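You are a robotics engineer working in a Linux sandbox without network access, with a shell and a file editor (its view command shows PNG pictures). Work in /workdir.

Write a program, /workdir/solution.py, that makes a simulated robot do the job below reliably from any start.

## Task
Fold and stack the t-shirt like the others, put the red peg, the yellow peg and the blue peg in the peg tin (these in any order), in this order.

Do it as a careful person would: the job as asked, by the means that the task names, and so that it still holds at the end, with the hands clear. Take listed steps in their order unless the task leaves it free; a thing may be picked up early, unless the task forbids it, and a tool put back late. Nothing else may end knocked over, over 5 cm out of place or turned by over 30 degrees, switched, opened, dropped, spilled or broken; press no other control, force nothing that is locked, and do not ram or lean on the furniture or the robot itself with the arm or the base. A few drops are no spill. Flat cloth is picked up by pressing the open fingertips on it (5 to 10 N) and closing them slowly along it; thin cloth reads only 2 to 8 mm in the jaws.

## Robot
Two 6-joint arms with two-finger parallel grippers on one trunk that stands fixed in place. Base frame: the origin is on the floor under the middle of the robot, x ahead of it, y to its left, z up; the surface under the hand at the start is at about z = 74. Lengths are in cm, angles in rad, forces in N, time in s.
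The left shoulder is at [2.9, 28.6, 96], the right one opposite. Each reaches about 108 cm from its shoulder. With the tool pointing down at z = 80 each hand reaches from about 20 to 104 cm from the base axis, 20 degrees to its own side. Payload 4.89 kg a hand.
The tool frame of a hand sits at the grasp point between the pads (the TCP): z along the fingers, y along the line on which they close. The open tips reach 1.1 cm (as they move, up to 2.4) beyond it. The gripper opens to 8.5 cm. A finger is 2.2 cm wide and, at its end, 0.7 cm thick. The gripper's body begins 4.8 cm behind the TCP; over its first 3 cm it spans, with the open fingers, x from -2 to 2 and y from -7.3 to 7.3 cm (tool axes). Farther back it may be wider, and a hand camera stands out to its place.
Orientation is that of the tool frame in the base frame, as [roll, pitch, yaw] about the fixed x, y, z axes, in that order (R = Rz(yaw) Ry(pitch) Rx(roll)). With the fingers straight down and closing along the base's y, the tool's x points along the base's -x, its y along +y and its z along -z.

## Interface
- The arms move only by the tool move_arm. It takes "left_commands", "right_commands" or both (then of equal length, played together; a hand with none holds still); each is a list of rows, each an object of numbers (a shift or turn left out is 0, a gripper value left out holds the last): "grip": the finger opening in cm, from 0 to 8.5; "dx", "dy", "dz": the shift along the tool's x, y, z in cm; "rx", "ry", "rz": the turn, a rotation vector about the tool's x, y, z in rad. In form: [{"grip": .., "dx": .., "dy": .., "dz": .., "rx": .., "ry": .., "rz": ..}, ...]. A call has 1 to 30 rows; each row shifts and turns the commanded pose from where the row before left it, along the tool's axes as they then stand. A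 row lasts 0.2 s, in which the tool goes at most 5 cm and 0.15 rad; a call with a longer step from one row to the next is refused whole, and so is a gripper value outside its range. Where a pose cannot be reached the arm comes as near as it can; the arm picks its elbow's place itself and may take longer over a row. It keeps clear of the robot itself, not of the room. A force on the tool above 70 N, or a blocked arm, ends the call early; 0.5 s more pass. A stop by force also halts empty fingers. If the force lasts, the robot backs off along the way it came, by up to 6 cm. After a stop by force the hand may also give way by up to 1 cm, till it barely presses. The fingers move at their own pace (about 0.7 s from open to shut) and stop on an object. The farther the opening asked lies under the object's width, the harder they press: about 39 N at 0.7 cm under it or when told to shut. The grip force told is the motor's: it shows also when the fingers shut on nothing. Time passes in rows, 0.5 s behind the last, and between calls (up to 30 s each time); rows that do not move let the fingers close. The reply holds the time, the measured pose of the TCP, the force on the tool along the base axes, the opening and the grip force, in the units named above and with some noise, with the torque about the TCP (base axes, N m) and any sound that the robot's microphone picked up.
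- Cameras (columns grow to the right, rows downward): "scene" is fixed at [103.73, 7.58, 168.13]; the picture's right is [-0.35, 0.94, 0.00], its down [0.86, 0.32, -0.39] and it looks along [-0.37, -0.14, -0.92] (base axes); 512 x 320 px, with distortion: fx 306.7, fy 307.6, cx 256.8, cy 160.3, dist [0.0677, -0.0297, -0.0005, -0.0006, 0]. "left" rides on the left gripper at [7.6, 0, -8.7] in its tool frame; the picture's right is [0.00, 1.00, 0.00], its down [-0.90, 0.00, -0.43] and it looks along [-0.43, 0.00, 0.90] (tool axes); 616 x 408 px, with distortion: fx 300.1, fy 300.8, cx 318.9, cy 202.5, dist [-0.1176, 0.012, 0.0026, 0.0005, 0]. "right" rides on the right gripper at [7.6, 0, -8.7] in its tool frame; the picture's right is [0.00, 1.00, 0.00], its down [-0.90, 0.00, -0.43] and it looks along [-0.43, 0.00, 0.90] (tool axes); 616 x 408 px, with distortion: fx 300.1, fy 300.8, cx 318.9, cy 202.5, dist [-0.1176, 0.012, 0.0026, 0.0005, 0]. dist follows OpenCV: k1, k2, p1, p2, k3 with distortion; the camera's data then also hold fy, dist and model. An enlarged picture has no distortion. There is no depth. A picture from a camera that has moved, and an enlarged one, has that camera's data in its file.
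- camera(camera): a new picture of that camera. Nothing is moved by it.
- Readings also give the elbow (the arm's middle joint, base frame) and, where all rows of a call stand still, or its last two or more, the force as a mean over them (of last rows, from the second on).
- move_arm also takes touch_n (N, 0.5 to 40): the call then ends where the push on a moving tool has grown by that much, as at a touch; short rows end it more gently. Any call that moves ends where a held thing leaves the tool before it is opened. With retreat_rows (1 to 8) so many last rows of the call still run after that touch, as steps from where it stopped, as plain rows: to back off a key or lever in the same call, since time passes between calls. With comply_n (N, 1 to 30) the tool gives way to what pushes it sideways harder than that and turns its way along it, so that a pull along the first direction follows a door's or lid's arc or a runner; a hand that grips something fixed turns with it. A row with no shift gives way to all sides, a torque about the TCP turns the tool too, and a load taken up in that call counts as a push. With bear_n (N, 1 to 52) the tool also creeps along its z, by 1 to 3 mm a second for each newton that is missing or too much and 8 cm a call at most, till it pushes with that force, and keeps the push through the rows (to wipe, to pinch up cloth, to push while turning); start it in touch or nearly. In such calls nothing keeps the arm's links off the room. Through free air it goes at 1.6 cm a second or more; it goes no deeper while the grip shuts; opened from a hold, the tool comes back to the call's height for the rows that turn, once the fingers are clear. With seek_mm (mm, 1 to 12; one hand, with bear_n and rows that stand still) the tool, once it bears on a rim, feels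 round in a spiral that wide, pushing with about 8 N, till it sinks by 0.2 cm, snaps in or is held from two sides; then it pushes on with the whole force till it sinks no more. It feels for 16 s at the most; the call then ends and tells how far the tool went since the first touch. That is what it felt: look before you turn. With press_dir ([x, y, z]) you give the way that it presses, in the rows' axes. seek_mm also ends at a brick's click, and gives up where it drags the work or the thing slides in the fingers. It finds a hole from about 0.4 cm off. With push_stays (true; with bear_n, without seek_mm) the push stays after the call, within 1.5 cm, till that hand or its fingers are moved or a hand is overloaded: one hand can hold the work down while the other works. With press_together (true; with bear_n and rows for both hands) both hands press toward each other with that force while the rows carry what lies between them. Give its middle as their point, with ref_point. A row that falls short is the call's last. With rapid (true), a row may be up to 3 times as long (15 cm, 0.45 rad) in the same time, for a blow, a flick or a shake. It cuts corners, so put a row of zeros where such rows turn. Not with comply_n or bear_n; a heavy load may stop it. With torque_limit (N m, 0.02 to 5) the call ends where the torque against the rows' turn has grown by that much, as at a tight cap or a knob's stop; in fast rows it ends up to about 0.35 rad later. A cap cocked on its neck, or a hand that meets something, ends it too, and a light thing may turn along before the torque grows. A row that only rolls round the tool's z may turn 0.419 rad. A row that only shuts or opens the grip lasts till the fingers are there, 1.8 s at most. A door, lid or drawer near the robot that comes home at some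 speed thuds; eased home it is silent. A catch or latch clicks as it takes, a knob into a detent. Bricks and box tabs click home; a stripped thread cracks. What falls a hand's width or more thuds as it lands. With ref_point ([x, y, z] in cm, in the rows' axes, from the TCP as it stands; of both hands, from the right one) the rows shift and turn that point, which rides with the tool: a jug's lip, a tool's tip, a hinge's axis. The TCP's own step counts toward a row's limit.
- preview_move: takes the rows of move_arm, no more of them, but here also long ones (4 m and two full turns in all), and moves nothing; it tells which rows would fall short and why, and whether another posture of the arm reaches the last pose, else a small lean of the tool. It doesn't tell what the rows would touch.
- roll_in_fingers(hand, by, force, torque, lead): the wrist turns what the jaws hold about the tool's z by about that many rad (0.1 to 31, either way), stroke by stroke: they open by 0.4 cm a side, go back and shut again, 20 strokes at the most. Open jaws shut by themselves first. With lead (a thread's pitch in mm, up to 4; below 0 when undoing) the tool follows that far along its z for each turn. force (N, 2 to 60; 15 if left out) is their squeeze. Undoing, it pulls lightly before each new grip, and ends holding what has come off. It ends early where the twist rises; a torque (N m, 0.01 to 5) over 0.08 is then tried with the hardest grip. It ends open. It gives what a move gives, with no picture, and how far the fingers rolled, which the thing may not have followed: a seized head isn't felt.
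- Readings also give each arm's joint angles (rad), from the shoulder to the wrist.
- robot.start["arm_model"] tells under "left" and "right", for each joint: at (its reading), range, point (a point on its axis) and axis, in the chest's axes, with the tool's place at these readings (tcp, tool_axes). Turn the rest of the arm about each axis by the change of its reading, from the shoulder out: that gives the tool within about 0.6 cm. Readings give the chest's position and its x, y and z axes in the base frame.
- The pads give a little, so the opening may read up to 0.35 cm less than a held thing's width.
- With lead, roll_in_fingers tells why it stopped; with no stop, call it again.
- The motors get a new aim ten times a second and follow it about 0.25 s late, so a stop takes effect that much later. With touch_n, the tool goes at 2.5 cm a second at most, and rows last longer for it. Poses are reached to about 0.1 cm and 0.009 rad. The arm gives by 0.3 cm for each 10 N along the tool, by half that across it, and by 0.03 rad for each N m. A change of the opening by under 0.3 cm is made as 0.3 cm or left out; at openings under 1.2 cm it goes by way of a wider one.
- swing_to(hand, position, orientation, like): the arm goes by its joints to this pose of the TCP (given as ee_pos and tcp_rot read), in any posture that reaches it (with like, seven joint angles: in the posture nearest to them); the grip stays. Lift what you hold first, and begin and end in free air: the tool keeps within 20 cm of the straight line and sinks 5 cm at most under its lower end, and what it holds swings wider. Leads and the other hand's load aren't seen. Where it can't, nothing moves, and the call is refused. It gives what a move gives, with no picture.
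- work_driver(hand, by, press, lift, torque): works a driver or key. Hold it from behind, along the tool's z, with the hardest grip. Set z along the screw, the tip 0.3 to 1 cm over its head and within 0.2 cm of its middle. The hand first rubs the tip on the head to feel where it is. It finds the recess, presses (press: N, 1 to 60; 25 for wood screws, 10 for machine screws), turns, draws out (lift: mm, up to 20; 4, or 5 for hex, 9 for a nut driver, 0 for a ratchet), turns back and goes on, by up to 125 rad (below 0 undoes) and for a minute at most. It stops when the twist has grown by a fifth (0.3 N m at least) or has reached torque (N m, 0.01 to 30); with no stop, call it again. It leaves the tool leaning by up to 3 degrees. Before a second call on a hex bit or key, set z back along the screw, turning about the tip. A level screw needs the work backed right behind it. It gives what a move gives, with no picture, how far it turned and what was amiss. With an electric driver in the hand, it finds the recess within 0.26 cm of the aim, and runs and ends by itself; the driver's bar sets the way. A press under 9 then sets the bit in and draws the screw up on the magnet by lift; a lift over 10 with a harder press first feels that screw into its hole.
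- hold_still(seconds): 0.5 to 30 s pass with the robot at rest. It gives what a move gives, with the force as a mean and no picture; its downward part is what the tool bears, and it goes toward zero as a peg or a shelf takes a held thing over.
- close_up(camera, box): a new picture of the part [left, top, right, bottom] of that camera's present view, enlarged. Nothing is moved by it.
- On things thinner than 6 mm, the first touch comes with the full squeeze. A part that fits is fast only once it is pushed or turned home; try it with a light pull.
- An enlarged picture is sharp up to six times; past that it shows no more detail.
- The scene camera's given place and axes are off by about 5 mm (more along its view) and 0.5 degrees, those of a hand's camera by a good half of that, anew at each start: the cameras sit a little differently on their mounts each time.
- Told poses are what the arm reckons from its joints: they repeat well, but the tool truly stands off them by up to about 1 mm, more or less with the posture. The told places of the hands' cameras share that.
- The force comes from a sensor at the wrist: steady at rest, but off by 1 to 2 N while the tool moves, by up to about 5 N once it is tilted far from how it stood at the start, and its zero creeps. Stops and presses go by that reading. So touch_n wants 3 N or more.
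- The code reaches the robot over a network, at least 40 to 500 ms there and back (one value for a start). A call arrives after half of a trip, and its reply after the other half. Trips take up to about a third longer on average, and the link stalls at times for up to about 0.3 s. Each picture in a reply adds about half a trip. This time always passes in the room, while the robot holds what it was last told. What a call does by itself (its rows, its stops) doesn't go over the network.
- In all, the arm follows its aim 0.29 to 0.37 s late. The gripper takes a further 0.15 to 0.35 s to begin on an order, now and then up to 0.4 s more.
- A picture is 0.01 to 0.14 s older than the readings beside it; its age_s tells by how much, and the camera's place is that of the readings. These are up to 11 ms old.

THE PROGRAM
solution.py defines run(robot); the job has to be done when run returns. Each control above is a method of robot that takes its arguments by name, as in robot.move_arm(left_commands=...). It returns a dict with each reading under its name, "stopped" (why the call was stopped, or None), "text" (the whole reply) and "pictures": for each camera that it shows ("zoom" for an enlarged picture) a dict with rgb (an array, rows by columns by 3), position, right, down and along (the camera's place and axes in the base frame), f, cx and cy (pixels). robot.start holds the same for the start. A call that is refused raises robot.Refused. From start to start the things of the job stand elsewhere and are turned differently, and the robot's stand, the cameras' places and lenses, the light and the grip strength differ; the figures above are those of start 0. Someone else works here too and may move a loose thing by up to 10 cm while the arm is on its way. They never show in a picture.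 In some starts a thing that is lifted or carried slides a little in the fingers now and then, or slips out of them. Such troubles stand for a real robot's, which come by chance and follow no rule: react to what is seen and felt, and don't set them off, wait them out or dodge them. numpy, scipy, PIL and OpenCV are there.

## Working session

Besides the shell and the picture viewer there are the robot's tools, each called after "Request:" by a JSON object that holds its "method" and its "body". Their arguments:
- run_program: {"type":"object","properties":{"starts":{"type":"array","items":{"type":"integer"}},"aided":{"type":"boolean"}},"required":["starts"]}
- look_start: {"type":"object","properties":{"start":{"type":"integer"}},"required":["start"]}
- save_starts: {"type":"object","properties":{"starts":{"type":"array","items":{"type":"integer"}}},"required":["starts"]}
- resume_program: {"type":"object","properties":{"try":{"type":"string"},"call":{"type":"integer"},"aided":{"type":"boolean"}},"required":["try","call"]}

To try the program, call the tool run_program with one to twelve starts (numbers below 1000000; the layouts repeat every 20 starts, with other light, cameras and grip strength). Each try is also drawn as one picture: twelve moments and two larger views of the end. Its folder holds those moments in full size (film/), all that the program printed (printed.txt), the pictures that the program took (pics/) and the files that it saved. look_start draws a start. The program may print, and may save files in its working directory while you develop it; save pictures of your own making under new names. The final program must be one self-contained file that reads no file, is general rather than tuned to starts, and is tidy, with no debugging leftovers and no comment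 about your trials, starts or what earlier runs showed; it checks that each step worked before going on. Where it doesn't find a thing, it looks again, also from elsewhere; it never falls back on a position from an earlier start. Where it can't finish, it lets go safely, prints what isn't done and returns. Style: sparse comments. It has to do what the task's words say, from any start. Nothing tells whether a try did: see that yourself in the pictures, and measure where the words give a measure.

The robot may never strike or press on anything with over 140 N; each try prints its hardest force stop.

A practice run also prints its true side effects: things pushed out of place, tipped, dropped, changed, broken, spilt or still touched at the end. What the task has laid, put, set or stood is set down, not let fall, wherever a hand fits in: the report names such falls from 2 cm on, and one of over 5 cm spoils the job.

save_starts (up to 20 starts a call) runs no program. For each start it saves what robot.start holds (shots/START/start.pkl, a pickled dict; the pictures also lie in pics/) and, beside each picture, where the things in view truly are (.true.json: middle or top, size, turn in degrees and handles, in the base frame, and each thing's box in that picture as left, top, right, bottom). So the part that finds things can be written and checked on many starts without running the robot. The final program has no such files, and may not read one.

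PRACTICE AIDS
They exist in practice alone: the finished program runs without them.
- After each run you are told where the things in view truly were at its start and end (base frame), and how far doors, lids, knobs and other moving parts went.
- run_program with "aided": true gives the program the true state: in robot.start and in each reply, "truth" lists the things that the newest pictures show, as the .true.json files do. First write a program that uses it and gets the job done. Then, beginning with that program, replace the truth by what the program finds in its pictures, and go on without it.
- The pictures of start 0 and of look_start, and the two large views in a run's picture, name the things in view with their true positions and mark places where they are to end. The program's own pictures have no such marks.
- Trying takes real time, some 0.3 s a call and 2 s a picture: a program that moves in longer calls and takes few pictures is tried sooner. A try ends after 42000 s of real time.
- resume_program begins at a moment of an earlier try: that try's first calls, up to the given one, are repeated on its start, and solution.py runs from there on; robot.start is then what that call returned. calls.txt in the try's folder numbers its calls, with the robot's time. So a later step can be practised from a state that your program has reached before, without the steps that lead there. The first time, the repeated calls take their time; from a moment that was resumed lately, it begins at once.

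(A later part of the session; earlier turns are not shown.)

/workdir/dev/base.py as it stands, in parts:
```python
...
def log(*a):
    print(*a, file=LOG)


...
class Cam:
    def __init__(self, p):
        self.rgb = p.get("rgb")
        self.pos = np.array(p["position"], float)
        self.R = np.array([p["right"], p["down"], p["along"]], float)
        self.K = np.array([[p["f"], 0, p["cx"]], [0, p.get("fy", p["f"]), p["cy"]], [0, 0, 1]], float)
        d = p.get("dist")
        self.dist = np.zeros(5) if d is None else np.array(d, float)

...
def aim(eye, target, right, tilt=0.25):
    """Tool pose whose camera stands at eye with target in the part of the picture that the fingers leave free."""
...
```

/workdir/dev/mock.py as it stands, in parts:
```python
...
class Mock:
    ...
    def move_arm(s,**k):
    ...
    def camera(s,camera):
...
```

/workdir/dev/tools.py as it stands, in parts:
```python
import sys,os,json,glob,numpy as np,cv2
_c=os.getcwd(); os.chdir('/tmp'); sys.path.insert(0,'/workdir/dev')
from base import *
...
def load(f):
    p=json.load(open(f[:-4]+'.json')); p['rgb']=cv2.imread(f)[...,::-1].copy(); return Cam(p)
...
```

View /workdir/v/a.png

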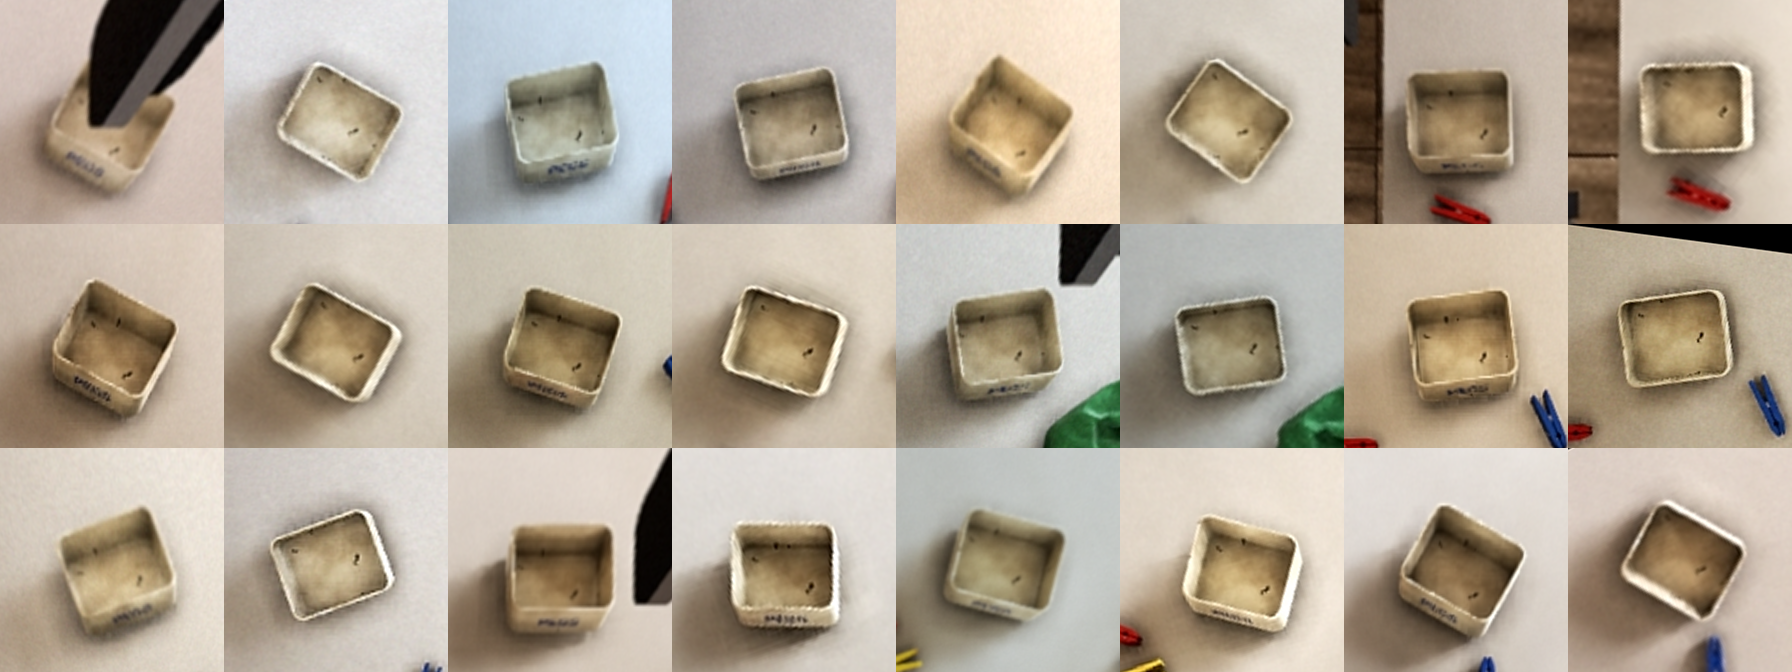

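```bash
mkdir -p /workdir/src; cd /workdir; cat > src/a_motion.py <<'EOF'
"""Fold the t-shirt, lay it on the pile, then put the three pegs in their tin."""
import itertools
import math

import cv2
import numpy as np
from scipy import ndimage, optimize
from scipy.spatial.transform import Rotation

TABLE = 74.0
HANDS = ("left", "right")
SIDE = {"left": 1, "right": -1}
OTHER = {"left": "right", "right": "left"}
OPEN = 8.5
TIP = 2.4          # shut fingertips beyond the TCP
STIFFNESS = 33.0   # N per cm along the tool
REACH = 80.0       # shoulder to first wrist joint, short of the straight arm


class GiveUp(Exception):
    pass


def unit(v):
    v = np.asarray(v, float)
    return v / max(np.linalg.norm(v), 1e-9)


def heading(a):
    return np.array([math.cos(a), math.sin(a)])


def angle(v):
    return math.atan2(v[1], v[0])


def perp(v):
    return np.array([-v[1], v[0]], float)


def wrap(a):
    return (a + math.pi) % (2 * math.pi) - math.pi


def dist(a, b):
    return float(np.linalg.norm(np.subtract(a, b)))


# A pose is [x, y, z, yaw, lean x, lean y]: the place of the shut fingertips, the turn about the
# vertical (at 0 the jaws close along y) and the way in which the fingers point off the vertical.

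def pose(xy, z, yaw, lean=(0.0, 0.0)):
    return np.array([xy[0], xy[1], z, yaw, lean[0], lean[1]], float)


def raised(p, dz):
    return p + [0, 0, dz, 0, 0, 0]


def tool_frame(p):
    c, s = math.cos(p[3]), math.sin(p[3])
    R = cv2.Rodrigues(np.array([p[5], -p[4], 0.0]))[0] @ np.array([[-c, -s, 0], [-s, c, 0], [0, 0, -1.0]])
    return p[:3] - TIP * R[:, 2], R


def pose_of(tcp, R, near_yaw):
    lean = unit(R[:2, 2]) * math.acos(np.clip(-R[2, 2], -1, 1))
    upright = cv2.Rodrigues(np.array([-lean[1], lean[0], 0.0]))[0] @ R
    yaw = near_yaw + wrap(angle(-upright[:2, 0]) - near_yaw)
    return np.r_[tcp + TIP * R[:, 2], yaw, lean]


def shoulder(hand):
    return np.array([6.0, 42.0 * SIDE[hand], 96.0])


def outward(hand, xy):
    return unit(np.asarray(xy[:2]) - shoulder(hand)[:2])


def reaches(hand, p):
    tcp, R = tool_frame(p)
    w = tcp - 24.2 * R[:, 2] - shoulder(hand)
    r = math.sqrt(max(w[0] ** 2 + w[1] ** 2 - 13.4 ** 2, 1.0))
    a = angle(w) + SIDE[hand] * math.atan2(13.4, r)
    k = np.cross(R[:, 2], [-math.sin(a), math.cos(a), 0])
    if np.linalg.norm(k) < 0.35 or abs(p[3] - a) > 2.7:
        return False
    k = unit(k)
    return 18 < math.hypot(r - 10 * k[:2] @ heading(a), w[2] - 10 * k[2]) < REACH


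def leaning(hand, xy, z, yaw, lean=(0.0, 0.0)):
    """The pose, leaned away from the shoulder no more than the reach asks for."""
    for more in np.arange(0, 1.25, 0.05):
        p = pose(xy, z, yaw, lean + more * outward(hand, xy))
        if reaches(hand, p):
            break
    return p


def shortfall(gap):
    """How far the fingertips stand back at this opening."""
    return 1.3 * (gap / OPEN) ** 2


class Arms:
    def __init__(self, robot):
        self.robot = robot
        self.reply = robot.start
        self.aim = {h: self.measured(h, 0.0) for h in HANDS}

    def frame(self, hand):
        return (np.array(self.reply[hand + "_ee_pos"], float),
                Rotation.from_euler("xyz", self.reply[hand + "_tcp_rot"]).as_matrix())

    def measured(self, hand, near_yaw=None):
        return pose_of(*self.frame(hand), self.aim[hand][3] if near_yaw is None else near_yaw)

    def gap(self, hand):
        return self.reply[hand + "_finger_gap"]

    def lift_force(self, hand):
        return self.reply[hand + "_ft_force"][2]

    def look(self, hand):
        reply = self.robot.camera(camera=hand)
        note("look", hand, reply=reply)
        return View(reply["pictures"][hand], self.frame(hand), self.gap(hand))

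    def move(self, *legs, **options):
        """Plays legs in turn and tells whether they ran to their end. A leg gives poses by hand, and may
        give a grip (set as it begins), a step (cm a row) and a least number of rows."""
        hands = [h for h in HANDS if any(h in leg for leg in legs)]
        here = {h: self.aim[h] for h in hands}
        track = []
        for leg in legs:
            to = {h: here[h] if leg.get(h) is None else leg[h] for h in hands}
            step = leg.get("step", 4.5)
            turn = 0.13 if step <= 4.5 else 0.36
            n = max(leg.get("rows", 1), *(math.ceil(max(
                (dist(to[h][:3], here[h][:3]) + TIP * dist(to[h][4:], here[h][4:])) / step,
                (abs(to[h][3] - here[h][3]) + dist(to[h][4:], here[h][4:])) / turn)) for h in hands))
            for i in range(1, n + 1):
                track.append({h: (here[h] + (to[h] - here[h]) * i / n,
                                  leg.get("grip") if i == 1 and h in leg else None) for h in hands})
            here = to
        size = math.ceil(len(track) / math.ceil(len(track) / 30))
        return all(self._play(track[i:i + size], hands, options) for i in range(0, len(track), size))

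    def _play(self, track, hands, options):
        args = dict(options)
        for h in hands:
            rows = args[h + "_commands"] = []
            at, R = tool_frame(self.aim[h])
            for p, grip in (t[h] for t in track):
                to, S = tool_frame(p)
                shift, turn = R.T @ (to - at), Rotation.from_matrix(R.T @ S).as_rotvec()
                if np.linalg.norm(shift) > 4.9 or np.linalg.norm(turn) > 0.147:
                    args["rapid"] = True
                rows.append(dict(zip(("dx", "dy", "dz", "rx", "ry", "rz"), map(float, np.r_[shift, turn]))))
                if grip is not None:
                    rows[-1]["grip"] = float(grip)
                at, R = to, S
        self.reply = self.robot.move_arm(**args)
        note("move", len(track), {h: track[-1][h][0] for h in hands}, reply=self.reply)
        stopped = bool(self.reply["stopped"])
        for h in hands:
            wanted = track[-1][h][0]
            now = self.measured(h, wanted[3] if not stopped else (wanted[3] + self.aim[h][3]) / 2)
            short = dist(now[:2], wanted[:2]) > 0.8 or abs(now[2] - wanted[2]) > 2.2
            self.aim[h] = now if stopped or short else wanted
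        return not stopped

    def trust_readings(self, hands):
        """For hands at rest in free air."""
        for h in hands:
            self.aim[h] = self.measured(h)
EOF
cat > src/b_vision.py <<'EOF'


# Seeing

SHIRT_OUTLINE = np.array([(0, 0), (0, 15), (22.8, 15), (21.2, 18), (29.2, 24.1), (36.7, 13.9), (40, 6), (41, 5.2),
                          (39.3, 2.5), (39, 0)])   # half of it: up from the hem, out from the middle
TIN = np.array([13.0, 11.0, 4.5])
PEGS = ("red", "yellow", "blue")


class View:
    """A hand camera's picture, scaled so that the table top is white."""

    def __init__(self, picture, tool, gap):
        self.tool, self.gap = tool, gap
        self.at = np.array(picture["position"], float)
        self.axes = np.array([picture["right"], picture["down"], picture["along"]], float)
        self.focal = np.array([picture["f"], picture.get("fy", picture["f"])])
        self.centre = np.array([picture["cx"], picture["cy"]])
        self.lens = np.array(picture.get("dist", np.zeros(5)), float)
        rgb = picture["rgb"].astype(np.float32)
        px = rgb[::4, ::4].reshape(-1, 3)
        pale = px.min(1)
        lo, hi = np.percentile(pale, [80, 95])
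        self.rgb = rgb / np.median(px[(pale >= lo) & (pale <= hi)], axis=0)

    def sample(self, points):
        """Colours at an array of places, and where the picture shows them clear of the fingers."""
        ray = (points - self.at).astype(np.float32)
        q = ray @ self.axes.T.astype(np.float32)
        depth = np.maximum(q[..., 2], 1e-2)
        x, y = q[..., 0] / depth, q[..., 1] / depth
        r2 = np.minimum(x * x + y * y, 3.0)
        k1, k2, p1, p2, k3 = self.lens
        g = 1 + r2 * (k1 + r2 * (k2 + r2 * k3))
        u = (x * g + 2 * p1 * x * y + p2 * (r2 + 2 * x * x)) * self.focal[0] + self.centre[0]
        v = (y * g + p1 * (r2 + 2 * y * y) + 2 * p2 * x * y) * self.focal[1] + self.centre[1]
        rows, cols = self.rgb.shape[:2]
        seen = (r2 < 2.4) & (u > 1) & (u < cols - 2) & (v > 1) & (v < rows - 2)
        tcp, R = self.tool
        eye, d = R.T @ (self.at - tcp), ray @ R.astype(np.float32)
        tips = TIP - shortfall(self.gap) + 0.7
        for plane, end, free in ((1.3, tips, 0.5), (-1.3, tips, 0.5), (2.2, -1.5, 1.3), (2.2, -4.0, 9.0)):
            t = (plane - eye[0]) / np.minimum(d[..., 0], -1e-3)
            seen &= (eye[2] + t * d[..., 2] > end) | (np.abs(eye[1] + t * d[..., 1]) < self.gap / 2 - free)
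        return cv2.remap(self.rgb, u.astype(np.float32), v.astype(np.float32), cv2.INTER_LINEAR), seen


class Grid:
    """A raster on the table: rows run along x, columns along y."""

    def __init__(self, centre, half, cell):
        self.cell = cell
        self.origin = np.asarray(centre[:2], float) - half
        shape = np.round(2 * np.broadcast_to(half, 2) / cell).astype(int) + 1
        self.xy = self.origin + cell * np.indices(shape).transpose(1, 2, 0)

    def sample(self, view, z):
        return view.sample(np.dstack([self.xy, np.full(self.xy.shape[:2], z)]))

    def index(self, xy):
        return (np.asarray(xy) - self.origin) / self.cell

    def read(self, field, xy):
        return ndimage.map_coordinates(field, self.index(xy).reshape(-1, 2).T, order=1, mode="nearest")

    def agreed(self, views, z, test):
        """Cells that pass the test in every view that shows them, and cells that some view shows."""
        shown = np.zeros(self.xy.shape[:2], bool)
        passed = ~shown
        for view in views:
            rgb, seen = self.sample(view, z)
            passed &= test(*rgb.transpose(2, 0, 1)) | ~seen
            shown |= seen
        return passed & shown, shown

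    def disc(self, radius):
        n = 2 * max(round(radius / self.cell), 1) + 1
        return cv2.getStructuringElement(cv2.MORPH_ELLIPSE, (n, n))

    def morph(self, mask, how, radius):
        return cv2.morphologyEx(mask.astype(np.uint8), how, self.disc(radius)) > 0

    def blobs(self, mask, least_area):
        count, labels, stats, _ = cv2.connectedComponentsWithStats(mask.astype(np.uint8))
        order = sorted(range(1, count), key=lambda i: -stats[i, 4])
        return [labels == i for i in order if stats[i, 4] * self.cell ** 2 >= least_area]


COLOURS = {
    "green": lambda r, g, b: (g > 1.3 * r + 0.01) & (g > 1.2 * b + 0.01),
    "blue": lambda r, g, b: (b > 1.6 * r + 0.02) & (b > 1.25 * g + 0.02),
    "red": lambda r, g, b: (r > 2.6 * g + 0.03) & (r > 2.4 * b + 0.03),
    "yellow": lambda r, g, b: (g > 1.9 * b + 0.06) & (r > 0.95 * g) & (r < 1.6 * g),
    "pale": lambda r, g, b: (np.minimum(np.minimum(r, g), b) > 0.45) & (np.abs(r - b) < 0.2 * g),
}


def is_shirt(r, g, b):
    return COLOURS["green"](r, g, b) | ((g > 1.6 * b + 0.04) & (r < 1.3 * g))


class Box:
    """A rectangle on the table with its length along axis."""

    def __init__(self, centre, axis, length, width, top=TABLE):
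        self.centre, self.axis = np.array(centre, float), unit(axis)
        self.length, self.width, self.top = length, width, top

    @classmethod
    def around(cls, points):
        centre, size, turn = cv2.minAreaRect(points.astype(np.float32))
        axis = heading(math.radians(turn))
        return cls(centre, axis if size[0] > size[1] else perp(axis), max(size), min(size))

    def local(self, xy):
        return (np.asarray(xy) - self.centre) @ np.array([self.axis, perp(self.axis)]).T

    def at(self, along, across=0.0):
        return self.centre + np.multiply.outer(along, self.axis) + np.multiply.outer(across, perp(self.axis))

    def corners(self):
        return self.at(np.array([1, 1, -1, -1]) * self.length / 2, np.array([1, -1, -1, 1]) * self.width / 2)

    def distance(self, xy):
        return np.linalg.norm(np.maximum(np.abs(self.local(xy)) - [self.length / 2, self.width / 2], 0), axis=-1)

    def moved(self, centre, axis=None):
        return Box(centre, self.axis if axis is None else axis, self.length, self.width, self.top)


def find_table(grid, views):
    """The x of the near edge and the y of the left one."""
    pale = np.zeros(grid.xy.shape[:2], bool)
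    for view in views:
        pale |= grid.agreed([view], TABLE, COLOURS["pale"])[0]
    found = grid.blobs(grid.morph(pale, cv2.MORPH_OPEN, 1.5), 2000)
    if not found:
        return None
    top = found[0]
    near = np.median(np.where(top, grid.xy[..., 0], np.inf).min(0)[top.any(0)])
    rows = top.any(1) & (grid.xy[:, 0, 0] < near + 50)
    return float(near), float(np.percentile(np.where(top, grid.xy[..., 1], -np.inf).max(1)[rows], 75))


def find_peg(grid, views, colour, allowed):
    mask = grid.agreed(views, TABLE + 1.0, COLOURS[colour])[0]
    best = None
    for blob in grid.blobs(grid.morph(mask, cv2.MORPH_CLOSE, 0.4), 3.0):
        points = grid.xy[blob]
        middle = points.mean(0)
        axis = np.linalg.eigh(np.cov(points.T))[1][:, 1]
        local = (points - middle) @ np.array([axis, perp(axis)]).T
        length, width = np.ptp(local, axis=0)
        if 4.5 < length < 10 and 0.7 < width < 3.8 and allowed(middle):
            peg = Box(middle + axis * (local[:, 0].max() + local[:, 0].min()) / 2, axis, length, 2.1)
            if best is None or abs(length - 8) < abs(best.length - 8):
                best = peg
    return best


def find_tin(grid, views, allowed):
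    """Matches the tin's light rim, with the darker and yellower inside that it bounds."""
    layers = []
    for view in views:
        rgb, seen = grid.sample(view, TABLE + TIN[2])
        r, g, b = np.log(rgb + 0.05).transpose(2, 0, 1)
        usable = (seen & allowed & (g > -1.6) & (np.abs(r - g) < 0.35) & (np.abs(g - b) < 0.8)).astype(np.float32)
        layers.append((g * usable, np.clip(g - b, 0, 0.25) * usable, usable))
    n = round(10 / grid.cell)
    offsets = (np.indices((2 * n + 1, 2 * n + 1)).transpose(1, 2, 0) - n) * grid.cell
    best = (0.0, None)
    for turn in np.arange(0, math.pi, math.pi / 36):
        local = Box((0, 0), heading(turn), 0, 0).local(offsets)
        q = np.abs(local) - TIN[:2] / 2 + 1.2
        depth = np.linalg.norm(np.maximum(q, 0), axis=2) + np.minimum(q.max(2), 0) - 1.2
        bands = [np.exp(-((depth + 0.15) / 0.25) ** 2), np.exp(-((depth + 0.9) / 0.35) ** 2),
                 depth < -1, (depth > 1) & (depth < 3)]
        bands = [(band / band.sum()).astype(np.float32) for band in bands]
        total = count = 0
        for light, yellow, usable in layers:
            cover = [cv2.filter2D(usable, -1, band) for band in bands]
            rim, wall, inside, around = (cv2.filter2D(image, -1, band) / np.maximum(c, 0.05)
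                                         for image, band, c in zip((light, light, yellow, yellow), bands, cover))
            whole = (np.minimum(np.minimum(cover[0], cover[1]), cover[2]) > 0.8) & (cover[3] > 0.3)
            total = total + whole * (rim - wall + inside - around)
            count = count + whole
        score = total / np.maximum(count, 1)
        cell = np.unravel_index(np.argmax(score), score.shape)
        if score[cell] > best[0]:
            best = (score[cell], Box(grid.xy[cell], heading(turn), TIN[0], TIN[1], TABLE + TIN[2]))
    note("tin score", best[0])
    return best[1] if best[0] > 0.12 else None


def find_pile(grid, views, top):
    """The top shirt of the pile, with the axis toward its collar."""
    mask, shown = grid.agreed(views, top, COLOURS["blue"])
    found = grid.blobs(grid.morph(mask, cv2.MORPH_OPEN, 0.4), 150)
    if not found:
        return None
    points = grid.xy[ndimage.binary_fill_holes(found[0])]
    pile = Box.around(points)
    along = pile.local(points)[:, 0]
    # The shoulders slope, so the collar's end is the emptier one.
    if np.sum(along > pile.length / 2 - 1.5) > np.sum(along < 1.5 - pile.length / 2):
        pile.axis = -pile.axis
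    pile.top = top
    return pile


def find_height(views, xy, radius, heights):
    """The height at which two views of one camera show the same pattern around xy."""
    grid = Grid(xy, radius + 1.0, 0.125)
    inner = np.linalg.norm(grid.xy - xy, axis=2) < radius
    scores = []
    for z in heights:
        pair = [grid.sample(view, z)[0].sum(2) for view in views]
        a, b = ((cv2.GaussianBlur(im, (0, 0), 1.2) - cv2.GaussianBlur(im, (0, 0), 6))[inner] for im in pair)
        scores.append(a @ b / math.sqrt((a @ a) * (b @ b) + 1e-12))
    note("height", heights[np.argmax(scores)], max(scores))
    return float(heights[np.argmax(scores)]) if max(scores) > 0.3 else None


class Cloth:
    """The shirt's outline as it lies."""

    def __init__(self, grid, mask, sun):
        self.grid, self.mask = grid, mask
        self.points = grid.xy[mask]
        self.area = len(self.points) * grid.cell ** 2
        self.centre = self.points.mean(0)
        self.print_area = np.sum(sun & mask) * grid.cell ** 2
        self.depth = (ndimage.distance_transform_edt(mask) - ndimage.distance_transform_edt(~mask)
                      - (mask - 0.5)) * grid.cell
        line = max(cv2.findContours(mask.astype(np.uint8), cv2.RETR_EXTERNAL, cv2.CHAIN_APPROX_NONE)[0], key=len)
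        line = ndimage.gaussian_filter1d(grid.origin + line[:, 0, ::-1] * grid.cell, 1.0, axis=0, mode="wrap")
        run = np.r_[0, np.cumsum(np.linalg.norm(np.diff(line, axis=0), axis=1))]
        self.edge = np.stack([np.interp(np.arange(0, run[-1], 0.25), run, c) for c in line.T], 1)

    @classmethod
    def find(cls, grid, views, z=TABLE + 0.4):
        green, shown = grid.agreed(views, z, COLOURS["green"])
        found = grid.blobs(grid.morph(green, cv2.MORPH_CLOSE, 0.5), 80)
        if not found:
            return None
        hull = np.zeros(green.shape, np.uint8)
        cv2.fillConvexPoly(hull, cv2.convexHull(np.argwhere(found[0])[:, ::-1].astype(np.int32)), 1)
        mask = found[0] | (grid.agreed(views, z, is_shirt)[0] & (hull > 0))
        mask = ndimage.binary_fill_holes(grid.morph(mask, cv2.MORPH_CLOSE, 0.4))
        cloth = cls(grid, grid.blobs(grid.morph(mask, cv2.MORPH_OPEN, 0.25), 1)[0],
                    grid.agreed(views, z, COLOURS["yellow"])[0])
        cloth.unseen = grid.xy[grid.morph(cloth.mask, cv2.MORPH_DILATE, 0.75) & ~shown]
        return cloth

    def inside(self, xy):
        """How deep places lie inside the outline; below 0 outside it."""
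        return self.grid.read(self.depth, xy)

    def tip(self, score):
        """The place on the outline that scores best, and the way it points."""
        end = self.edge[score > score.max() - 0.25]
        end = end[np.linalg.norm(end - self.edge[np.argmax(score)], axis=1) < 3].mean(0)
        near = self.points[np.linalg.norm(self.points - end, axis=1) < 4]
        return end, unit(end - near.mean(0))

    def farthest(self, xy):
        return self.tip(np.linalg.norm(self.edge - xy, axis=1))

    def extreme(self, way, near=None, within=5.0):
        score = self.edge @ unit(way)
        if near is not None:
            score = score - 5 * np.maximum(np.linalg.norm(self.edge - near, axis=1) - within, 0)
        return self.tip(score)

    def corners(self, span=3.5, widest=2.3):
        """Indices and angles of the outline's convex corners."""
        k = round(span / 0.25)
        a, b = np.roll(self.edge, k, 0) - self.edge, np.roll(self.edge, -k, 0) - self.edge
        opening = np.arccos(np.clip((a * b).sum(1) / np.linalg.norm(a, axis=1) / np.linalg.norm(b, axis=1), -1, 1))
        opening[self.inside(self.edge + (a + b) / 3) < 0] = math.pi
        sharpest = opening <= ndimage.minimum_filter1d(opening, 2 * k + 1, mode="wrap")
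        return [(i, opening[i]) for i in np.flatnonzero(sharpest & (opening < widest))]

    def hem(self):
        """The hem's corners and the way up the body: a straight edge of its length between two square corners."""
        best, n = (2.2, None), len(self.edge)
        for (i, _), (j, _) in itertools.permutations(self.corners(), 2):
            a, b = self.edge[i], self.edge[j]
            width = dist(a, b)
            if not 24.5 < width < 32.5 or (j - i) % n * 0.25 > width + 6:
                continue
            along = unit(b - a)
            up = perp(along) * np.sign(perp(along) @ (self.centre - a))
            bow = np.abs((self.edge[np.arange(i, i + (j - i) % n) % n] - a) @ up).max()
            sides = [self.edge[(i - np.arange(12, 52, 4)) % n] - a, self.edge[(j + np.arange(12, 52, 4)) % n] - b]
            skew = max(np.abs(np.arctan2(s @ along, s @ up)).mean() for s in sides)
            cost = bow / 2.5 + skew / 0.4 + abs(width - 29.3) / 5
            note("hem candidate", a, b, round(width, 1), round(bow, 1), round(skew, 2), round(cost, 2))
            if cost < best[0]:
                best = (cost, (a, b, up))
        return best[1]

    def fit_shirt(self, hem):
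        """The frame of the spread shirt (origin in the hem's middle, axis up the body) and what is amiss."""
        a, b, up = hem
        half = np.concatenate([np.linspace(p, q, max(round(dist(p, q)), 1), endpoint=False)
                               for p, q in zip(SHIRT_OUTLINE, SHIRT_OUTLINE[1:])])
        body = half[(half[:, 0] < 18) | (half[:, 1] < 12)]
        body = np.vstack([body, body * [1, -1]])

        def frame(v):
            return Box(v[:2], heading(v[2] / 20), 0, 0)

        def misfit(v):
            return self.inside(frame(v).at(*body.T))

        start = np.r_[(a + b) / 2, 20 * angle(up)]
        v = optimize.least_squares(misfit, start, loss="soft_l1", f_scale=0.5, diff_step=None, x_scale=1.0).x
        shirt = frame(v)
        local = shirt.local(self.points)
        sleeves = [np.sum((local[:, 0] > 15) & (s * local[:, 1] > 15.5)) * self.grid.cell ** 2 for s in (1, -1)]
        return shirt, float(np.percentile(np.abs(misfit(v)), 92)), min(sleeves)
EOF
cat > dev/vt.py <<'EOF'
import sys,os,json,glob,time,pickle
src=''.join(open(f'/workdir/src/{n}.py').read() for n in ['a_motion','b_vision'])
VERB=[0]
def note(*a,**k):
    if VERB[0]: print('   ',*a)
exec(src)
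np.set_printoptions(precision=1,suppress=True,linewidth=200)
def view(f,gap=8.5):
    p=json.load(open(f[:-4]+'.json')); p['rgb']=cv2.imread(f)[...,::-1].copy()
    y=np.array(p['right']); dn=np.array(p['down']); al=np.array(p['along'])
    z=unit(-0.43*dn+0.903*al); x=np.cross(y,z); R=np.c_[x,y,z]
    return View(p,(np.array(p['position'])-R@[7.6,0,-8.7],R),gap)
def show(grid,v,z=74.4):
    rgb,seen=grid.sample(v,z); im=np.clip(rgb[...,::-1]*210,0,255).astype(np.uint8); im[~seen]//=3
    return im
def up(im): return np.ascontiguousarray(im[::-1,::-1])
EOF
python3 - <<'EOF'
import sys; sys.path.insert(0,'/workdir/dev')
from vt import *
g=Grid((75,-15),np.array([50,80]),0.25)
for s in range(12):
    T={x['name']:x for x in json.load(open(f'shots/{s}/pics/000_scene.true.json'))['things']}
    vs=[view(glob.glob(f'runs/004_start{s}/pics/00[1-9]_{h}.png')[0]) for h in HANDS]
    t=time.time(); out=f'{s} '
    pile=find_pile(g,vs,78.0)
    for c in PEGS:
        p=find_peg(g,vs,c,lambda xy: pile.distance(xy)>3)
        out+=f'{c} '+('None' if p is None else f"{p.centre-T[c+' peg']['centre'][:2]} {math.degrees(wrap(2*(angle(p.axis)-math.radians(T[c+' peg']['yaw']))))/2:.0f} L{p.length:.1f} ")
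    t1=time.time(); g2=Grid((85,12),np.array([30,45]),0.33); VERB[0]=1; tin=find_tin(g2,vs,True); VERB[0]=0
    out+=' tin '+('None' if tin is None else f"{tin.centre-T['tin']['top'][:2]} {math.degrees(wrap(2*(angle(tin.axis)-math.radians(T['tin']['yaw']))))/2:.0f}")
    print(out,'pile',pile.centre,round(math.degrees(angle(pile.axis))),round(pile.length,1),round(pile.width,1),find_table(g,vs),round(t1-t,1),round(time.time()-t1,1))
cv2.imwrite('v/a.png',np.hstack([up(show(g,v)) for v in vs]))
VERB[0]=1
for f in ['005_start2/pics/039_right','005_start2/pics/056_right','005_start8/pics/056_right','005_start5/pics/058_right','005_start0/pics/056_right']:
    try: c=Cloth.find(g,[view(f'runs/{f}.png')])
    except Exception as e: print(e); continue
    print(f,c.area,c.print_area,len(c.unseen)); h=c.hem()
    if h: print(c.fit_shirt(h)[1:])
EOF
```

```text
    tin score 0.43383699655532837
0 red [-0.3 -0.2] -0 L7.5 yellow [-0.2 -0.2] -0 L7.8 blue [-0.4 -0.1] -0 L7.5  tin [-39.8  41.7] -61 pile [ 70.  -59.2] 5 21.4 17.5 (43.0, 34.75) 0.3 1.8
    tin score 0.41659530997276306
1 red [ 0.1 -0.1] 0 L7.8 yellow [ 0.  -0.4] 2 L7.5 blue [ 0.  -0.2] -0 L8.1  tin [ 0.3 -0.1] -1 pile [ 85.7 -49.3] -21 21.3 17.5 (44.0, 49.5) 0.3 2.1
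    tin score 0.5006468296051025
2 red [-0.3 -0.5] 1 L7.3 yellow [-0.4 -0.6] 1 L7.8 blue [-0.5 -0.7] 1 L6.9  tin [-0.2 -0.6] 1 pile [ 84.6 -38.8] 27 20.5 17.2 (43.75, 49.25) 0.3 1.8
    tin score 0.5021446943283081
3 red [-0.3 -0.3] -1 L7.6 yellow [ 0.1 -0.1] 0 L7.0 blue [ 0.2 -0.4] -1 L6.9  tin [-0.2 -0.5] -2 pile [ 95.5 -49.9] 16 21.6 17.3 (49.5, 44.5) 0.2 1.7
    tin score 0.6018959283828735
4 red [-0.1 -1. ] 0 L7.2 yellow [-0.1 -0.6] -3 L7.2 blue [ 0.1 -0.5] 0 L7.4  tin [-0.3 -0.5] -1 pile [ 86.6 -55.1] 6 21.3 17.3 (44.0, 44.5) 0.3 1.8
    tin score 0.6154692769050598
5 red [-0.3 -0. ] 2 L7.4 yellow [-0.1 -0.6] 1 L6.7 blue [-0.  -0.6] -0 L7.1  tin [-0.5 -0.3] -2 pile [ 84.8 -48.2] 29 20.9 17.1 (44.625, 39.5) 0.3 1.8
    tin score 0.4728790819644928
6 red [0.1 0.3] -0 L7.5 yellow [ 0.1 -0.2] -2 L7.5 blue [0.1 0.1] 0 L8.1  tin [ 0.1 -0. ] 2 pile [ 66.5 -40.5] -8 20.4 17.4 (43.5, 44.75) 0.2 1.8
    tin score 0.6111094951629639
7 red [-0.1 -0.5] -0 L7.7 yellow [-0.2 -0.5] -0 L7.9 blue [-0.4 -0.8] -0 L7.3  tin [-25.3  30.8] 82 pile [ 86.6 -36.2] 31 21.0 17.5 (44.0, 54.0) 0.3 2.0
    tin score 0.6740040183067322
8 red [-0.3 -0.4] -1 L7.0 yellow [-0.  -0.4] 0 L7.6 blue [-0.2 -0.3] 0 L7.1  tin [-14.3  25.3] 70 pile [ 76.9 -38.4] 35 21.3 17.3 (44.0, 54.0) 0.3 2.0
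    tin score 0.5664286017417908
9 red [-0.5 -0.2] 1 L7.5 yellow [-0.4 -0.4] -2 L7.6 blue [-0.4 -0.3] -0 L7.5  tin [-0.9 -0.3] 0 pile [ 75.9 -65.2] 4 20.9 17.1 (42.75, 34.25) 0.3 2.2
    tin score 0.372631311416626
10 red [-0.1  0.1] 0 L7.6 yellow [-0.  -0.1] -3 L7.6 blue [-0.  -0.2] -0 L7.1  tin [ 4.3 28.9] -75 pile [ 72.2 -60.8] 8 21.1 17.1 (43.0, 29.75) 0.3 2.2
    tin score 0.7217186093330383
11 red [-1.1 -0. ] -0 L5.8 yellow [-0.2 -0.5] -1 L7.8 blue [-0.1 -0.7] -0 L7.6  tin [-0.5 -1. ] -1 pile [ 65.8 -54.7] 8 21.3 17.6 (43.5, 34.25) 0.3 2.3
005_start2/pics/039_right 717.75 21.5625 0
    hem candidate [ 50.8 -27.7] [ 76.7 -14.7] 29.0 3.7 0.47 2.73
005_start2/pics/056_right 889.75 0.0 536
    hem candidate [ 46.6 -26.7] [ 72.1 -21.6] 26.0 4.8 0.25 3.2
    hem candidate [ 72.1 -21.6] [72.3  7.9] 29.5 0.4 0.13 0.52
(12.822369183209473, np.float64(23.9375))
005_start8/pics/056_right 834.625 4.1875 482
    hem candidate [ 70.6 -15.9] [70.9 14.4] 30.2 1.3 0.11 0.99
(13.58502283772933, np.float64(17.4375))
005_start5/pics/058_right 503.6875 0.0 77
    hem candidate [ 69.3 -14.9] [54.2  6.9] 26.5 4.0 0.35 3.02
    hem candidate [54.2  6.9] [ 47.2 -16.9] 24.8 3.1 0.75 4.03
005_start0/pics/056_right 395.9375 0.0 150
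    hem candidate [ 59.  -14.4] [59.4 11.6] 26.0 3.2 0.8 3.96
```

View /workdir/v/a.png

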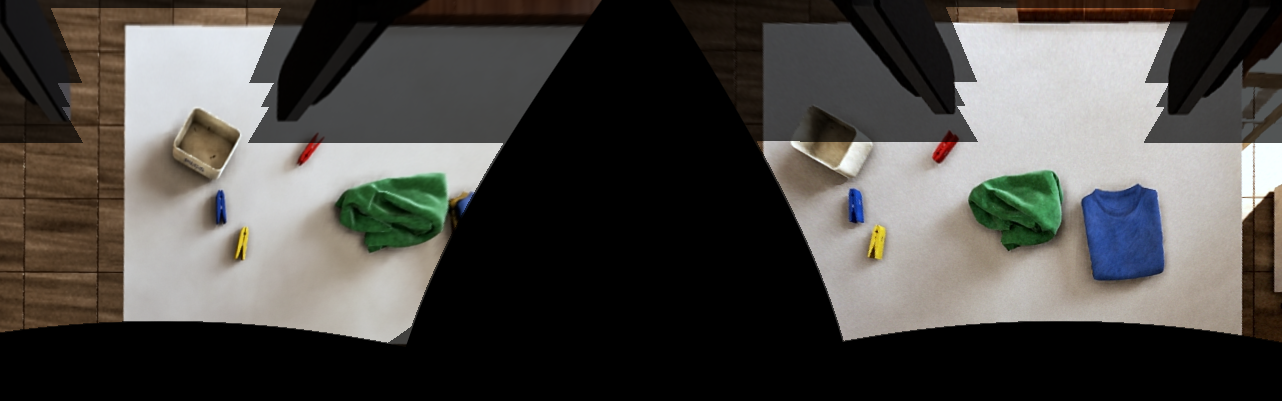

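```bash
cd /workdir; ls; ls src dev runs; cat src/a_motion.py
```

```text
dev
pics
runs
shots
solution.py
src
start0
v
dev:
base.py
e1.py
e2.py
e3.py
kin.py
mock.py
mont.py
tools.py
vt.py

runs:
002_start1
003_start0
004_start0
004_start1
004_start10
004_start11
004_start2
004_start3
004_start4
004_start5
004_start6
004_start7
004_start8
004_start9
005_start0
005_start12
005_start2
005_start3
005_start5
005_start8

src:
a_motion.py
b_vision.py
"""Fold the t-shirt, lay it on the pile, then put the three pegs in their tin."""
import itertools
import math

import cv2
import numpy as np
from scipy import ndimage, optimize
from scipy.spatial.transform import Rotation

TABLE = 74.0
HANDS = ("left", "right")
SIDE = {"left": 1, "right": -1}
OTHER = {"left": "right", "right": "left"}
OPEN = 8.5
TIP = 2.4          # shut fingertips beyond the TCP
STIFFNESS = 33.0   # N per cm along the tool
REACH = 80.0       # shoulder to first wrist joint, short of the straight arm


class GiveUp(Exception):
    pass


def unit(v):
    v = np.asarray(v, float)
    return v / max(np.linalg.norm(v), 1e-9)


def heading(a):
    return np.array([math.cos(a), math.sin(a)])


def angle(v):
    return math.atan2(v[1], v[0])


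def perp(v):
    return np.array([-v[1], v[0]], float)


def wrap(a):
    return (a + math.pi) % (2 * math.pi) - math.pi


def dist(a, b):
    return float(np.linalg.norm(np.subtract(a, b)))


# A pose is [x, y, z, yaw, lean x, lean y]: the place of the shut fingertips, the turn about the
# vertical (at 0 the jaws close along y) and the way in which the fingers point off the vertical.

def pose(xy, z, yaw, lean=(0.0, 0.0)):
    return np.array([xy[0], xy[1], z, yaw, lean[0], lean[1]], float)


def raised(p, dz):
    return p + [0, 0, dz, 0, 0, 0]


def tool_frame(p):
    c, s = math.cos(p[3]), math.sin(p[3])
    R = cv2.Rodrigues(np.array([p[5], -p[4], 0.0]))[0] @ np.array([[-c, -s, 0], [-s, c, 0], [0, 0, -1.0]])
    return p[:3] - TIP * R[:, 2], R


def pose_of(tcp, R, near_yaw):
    lean = unit(R[:2, 2]) * math.acos(np.clip(-R[2, 2], -1, 1))
    upright = cv2.Rodrigues(np.array([-lean[1], lean[0], 0.0]))[0] @ R
    yaw = near_yaw + wrap(angle(-upright[:2, 0]) - near_yaw)
    return np.r_[tcp + TIP * R[:, 2], yaw, lean]


def shoulder(hand):
    return np.array([6.0, 42.0 * SIDE[hand], 96.0])


def outward(hand, xy):
    return unit(np.asarray(xy[:2]) - shoulder(hand)[:2])


def reaches(hand, p):
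    tcp, R = tool_frame(p)
    w = tcp - 24.2 * R[:, 2] - shoulder(hand)
    r = math.sqrt(max(w[0] ** 2 + w[1] ** 2 - 13.4 ** 2, 1.0))
    a = angle(w) + SIDE[hand] * math.atan2(13.4, r)
    k = np.cross(R[:, 2], [-math.sin(a), math.cos(a), 0])
    if np.linalg.norm(k) < 0.35 or abs(p[3] - a) > 2.7:
        return False
    k = unit(k)
    return 18 < math.hypot(r - 10 * k[:2] @ heading(a), w[2] - 10 * k[2]) < REACH


def leaning(hand, xy, z, yaw, lean=(0.0, 0.0)):
    """The pose, leaned away from the shoulder no more than the reach asks for."""
    for more in np.arange(0, 1.25, 0.05):
        p = pose(xy, z, yaw, lean + more * outward(hand, xy))
        if reaches(hand, p):
            break
    return p


def shortfall(gap):
    """How far the fingertips stand back at this opening."""
    return 1.3 * (gap / OPEN) ** 2


class Arms:
    def __init__(self, robot):
        self.robot = robot
        self.reply = robot.start
        self.aim = {h: self.measured(h, 0.0) for h in HANDS}

    def frame(self, hand):
        return (np.array(self.reply[hand + "_ee_pos"], float),
                Rotation.from_euler("xyz", self.reply[hand + "_tcp_rot"]).as_matrix())

    def measured(self, hand, near_yaw=None):
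        return pose_of(*self.frame(hand), self.aim[hand][3] if near_yaw is None else near_yaw)

    def gap(self, hand):
        return self.reply[hand + "_finger_gap"]

    def lift_force(self, hand):
        return self.reply[hand + "_ft_force"][2]

    def look(self, hand):
        reply = self.robot.camera(camera=hand)
        note("look", hand, reply=reply)
        return View(reply["pictures"][hand], self.frame(hand), self.gap(hand))

    def move(self, *legs, **options):
        """Plays legs in turn and tells whether they ran to their end. A leg gives poses by hand, and may
        give a grip (set as it begins), a step (cm a row) and a least number of rows."""
        hands = [h for h in HANDS if any(h in leg for leg in legs)]
        here = {h: self.aim[h] for h in hands}
        track = []
        for leg in legs:
            to = {h: here[h] if leg.get(h) is None else leg[h] for h in hands}
            step = leg.get("step", 4.5)
            turn = 0.13 if step <= 4.5 else 0.36
            n = max(leg.get("rows", 1), *(math.ceil(max(
                (dist(to[h][:3], here[h][:3]) + TIP * dist(to[h][4:], here[h][4:])) / step,
                (abs(to[h][3] - here[h][3]) + dist(to[h][4:], here[h][4:])) / turn)) for h in hands))
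            for i in range(1, n + 1):
                track.append({h: (here[h] + (to[h] - here[h]) * i / n,
                                  leg.get("grip") if i == 1 and h in leg else None) for h in hands})
            here = to
        size = math.ceil(len(track) / math.ceil(len(track) / 30))
        return all(self._play(track[i:i + size], hands, options) for i in range(0, len(track), size))

    def _play(self, track, hands, options):
        args = dict(options)
        for h in hands:
            rows = args[h + "_commands"] = []
            at, R = tool_frame(self.aim[h])
            for p, grip in (t[h] for t in track):
                to, S = tool_frame(p)
                shift, turn = R.T @ (to - at), Rotation.from_matrix(R.T @ S).as_rotvec()
                if np.linalg.norm(shift) > 4.9 or np.linalg.norm(turn) > 0.147:
                    args["rapid"] = True
                rows.append(dict(zip(("dx", "dy", "dz", "rx", "ry", "rz"), map(float, np.r_[shift, turn]))))
                if grip is not None:
                    rows[-1]["grip"] = float(grip)
                at, R = to, S
        self.reply = self.robot.move_arm(**args)
        note("move", len(track), {h: track[-1][h][0] for h in hands}, reply=self.reply)
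        stopped = bool(self.reply["stopped"])
        for h in hands:
            wanted = track[-1][h][0]
            now = self.measured(h, wanted[3] if not stopped else (wanted[3] + self.aim[h][3]) / 2)
            short = dist(now[:2], wanted[:2]) > 0.8 or abs(now[2] - wanted[2]) > 2.2
            self.aim[h] = now if stopped or short else wanted
        return not stopped

    def trust_readings(self, hands):
        """For hands at rest in free air."""
        for h in hands:
            self.aim[h] = self.measured(h)
```

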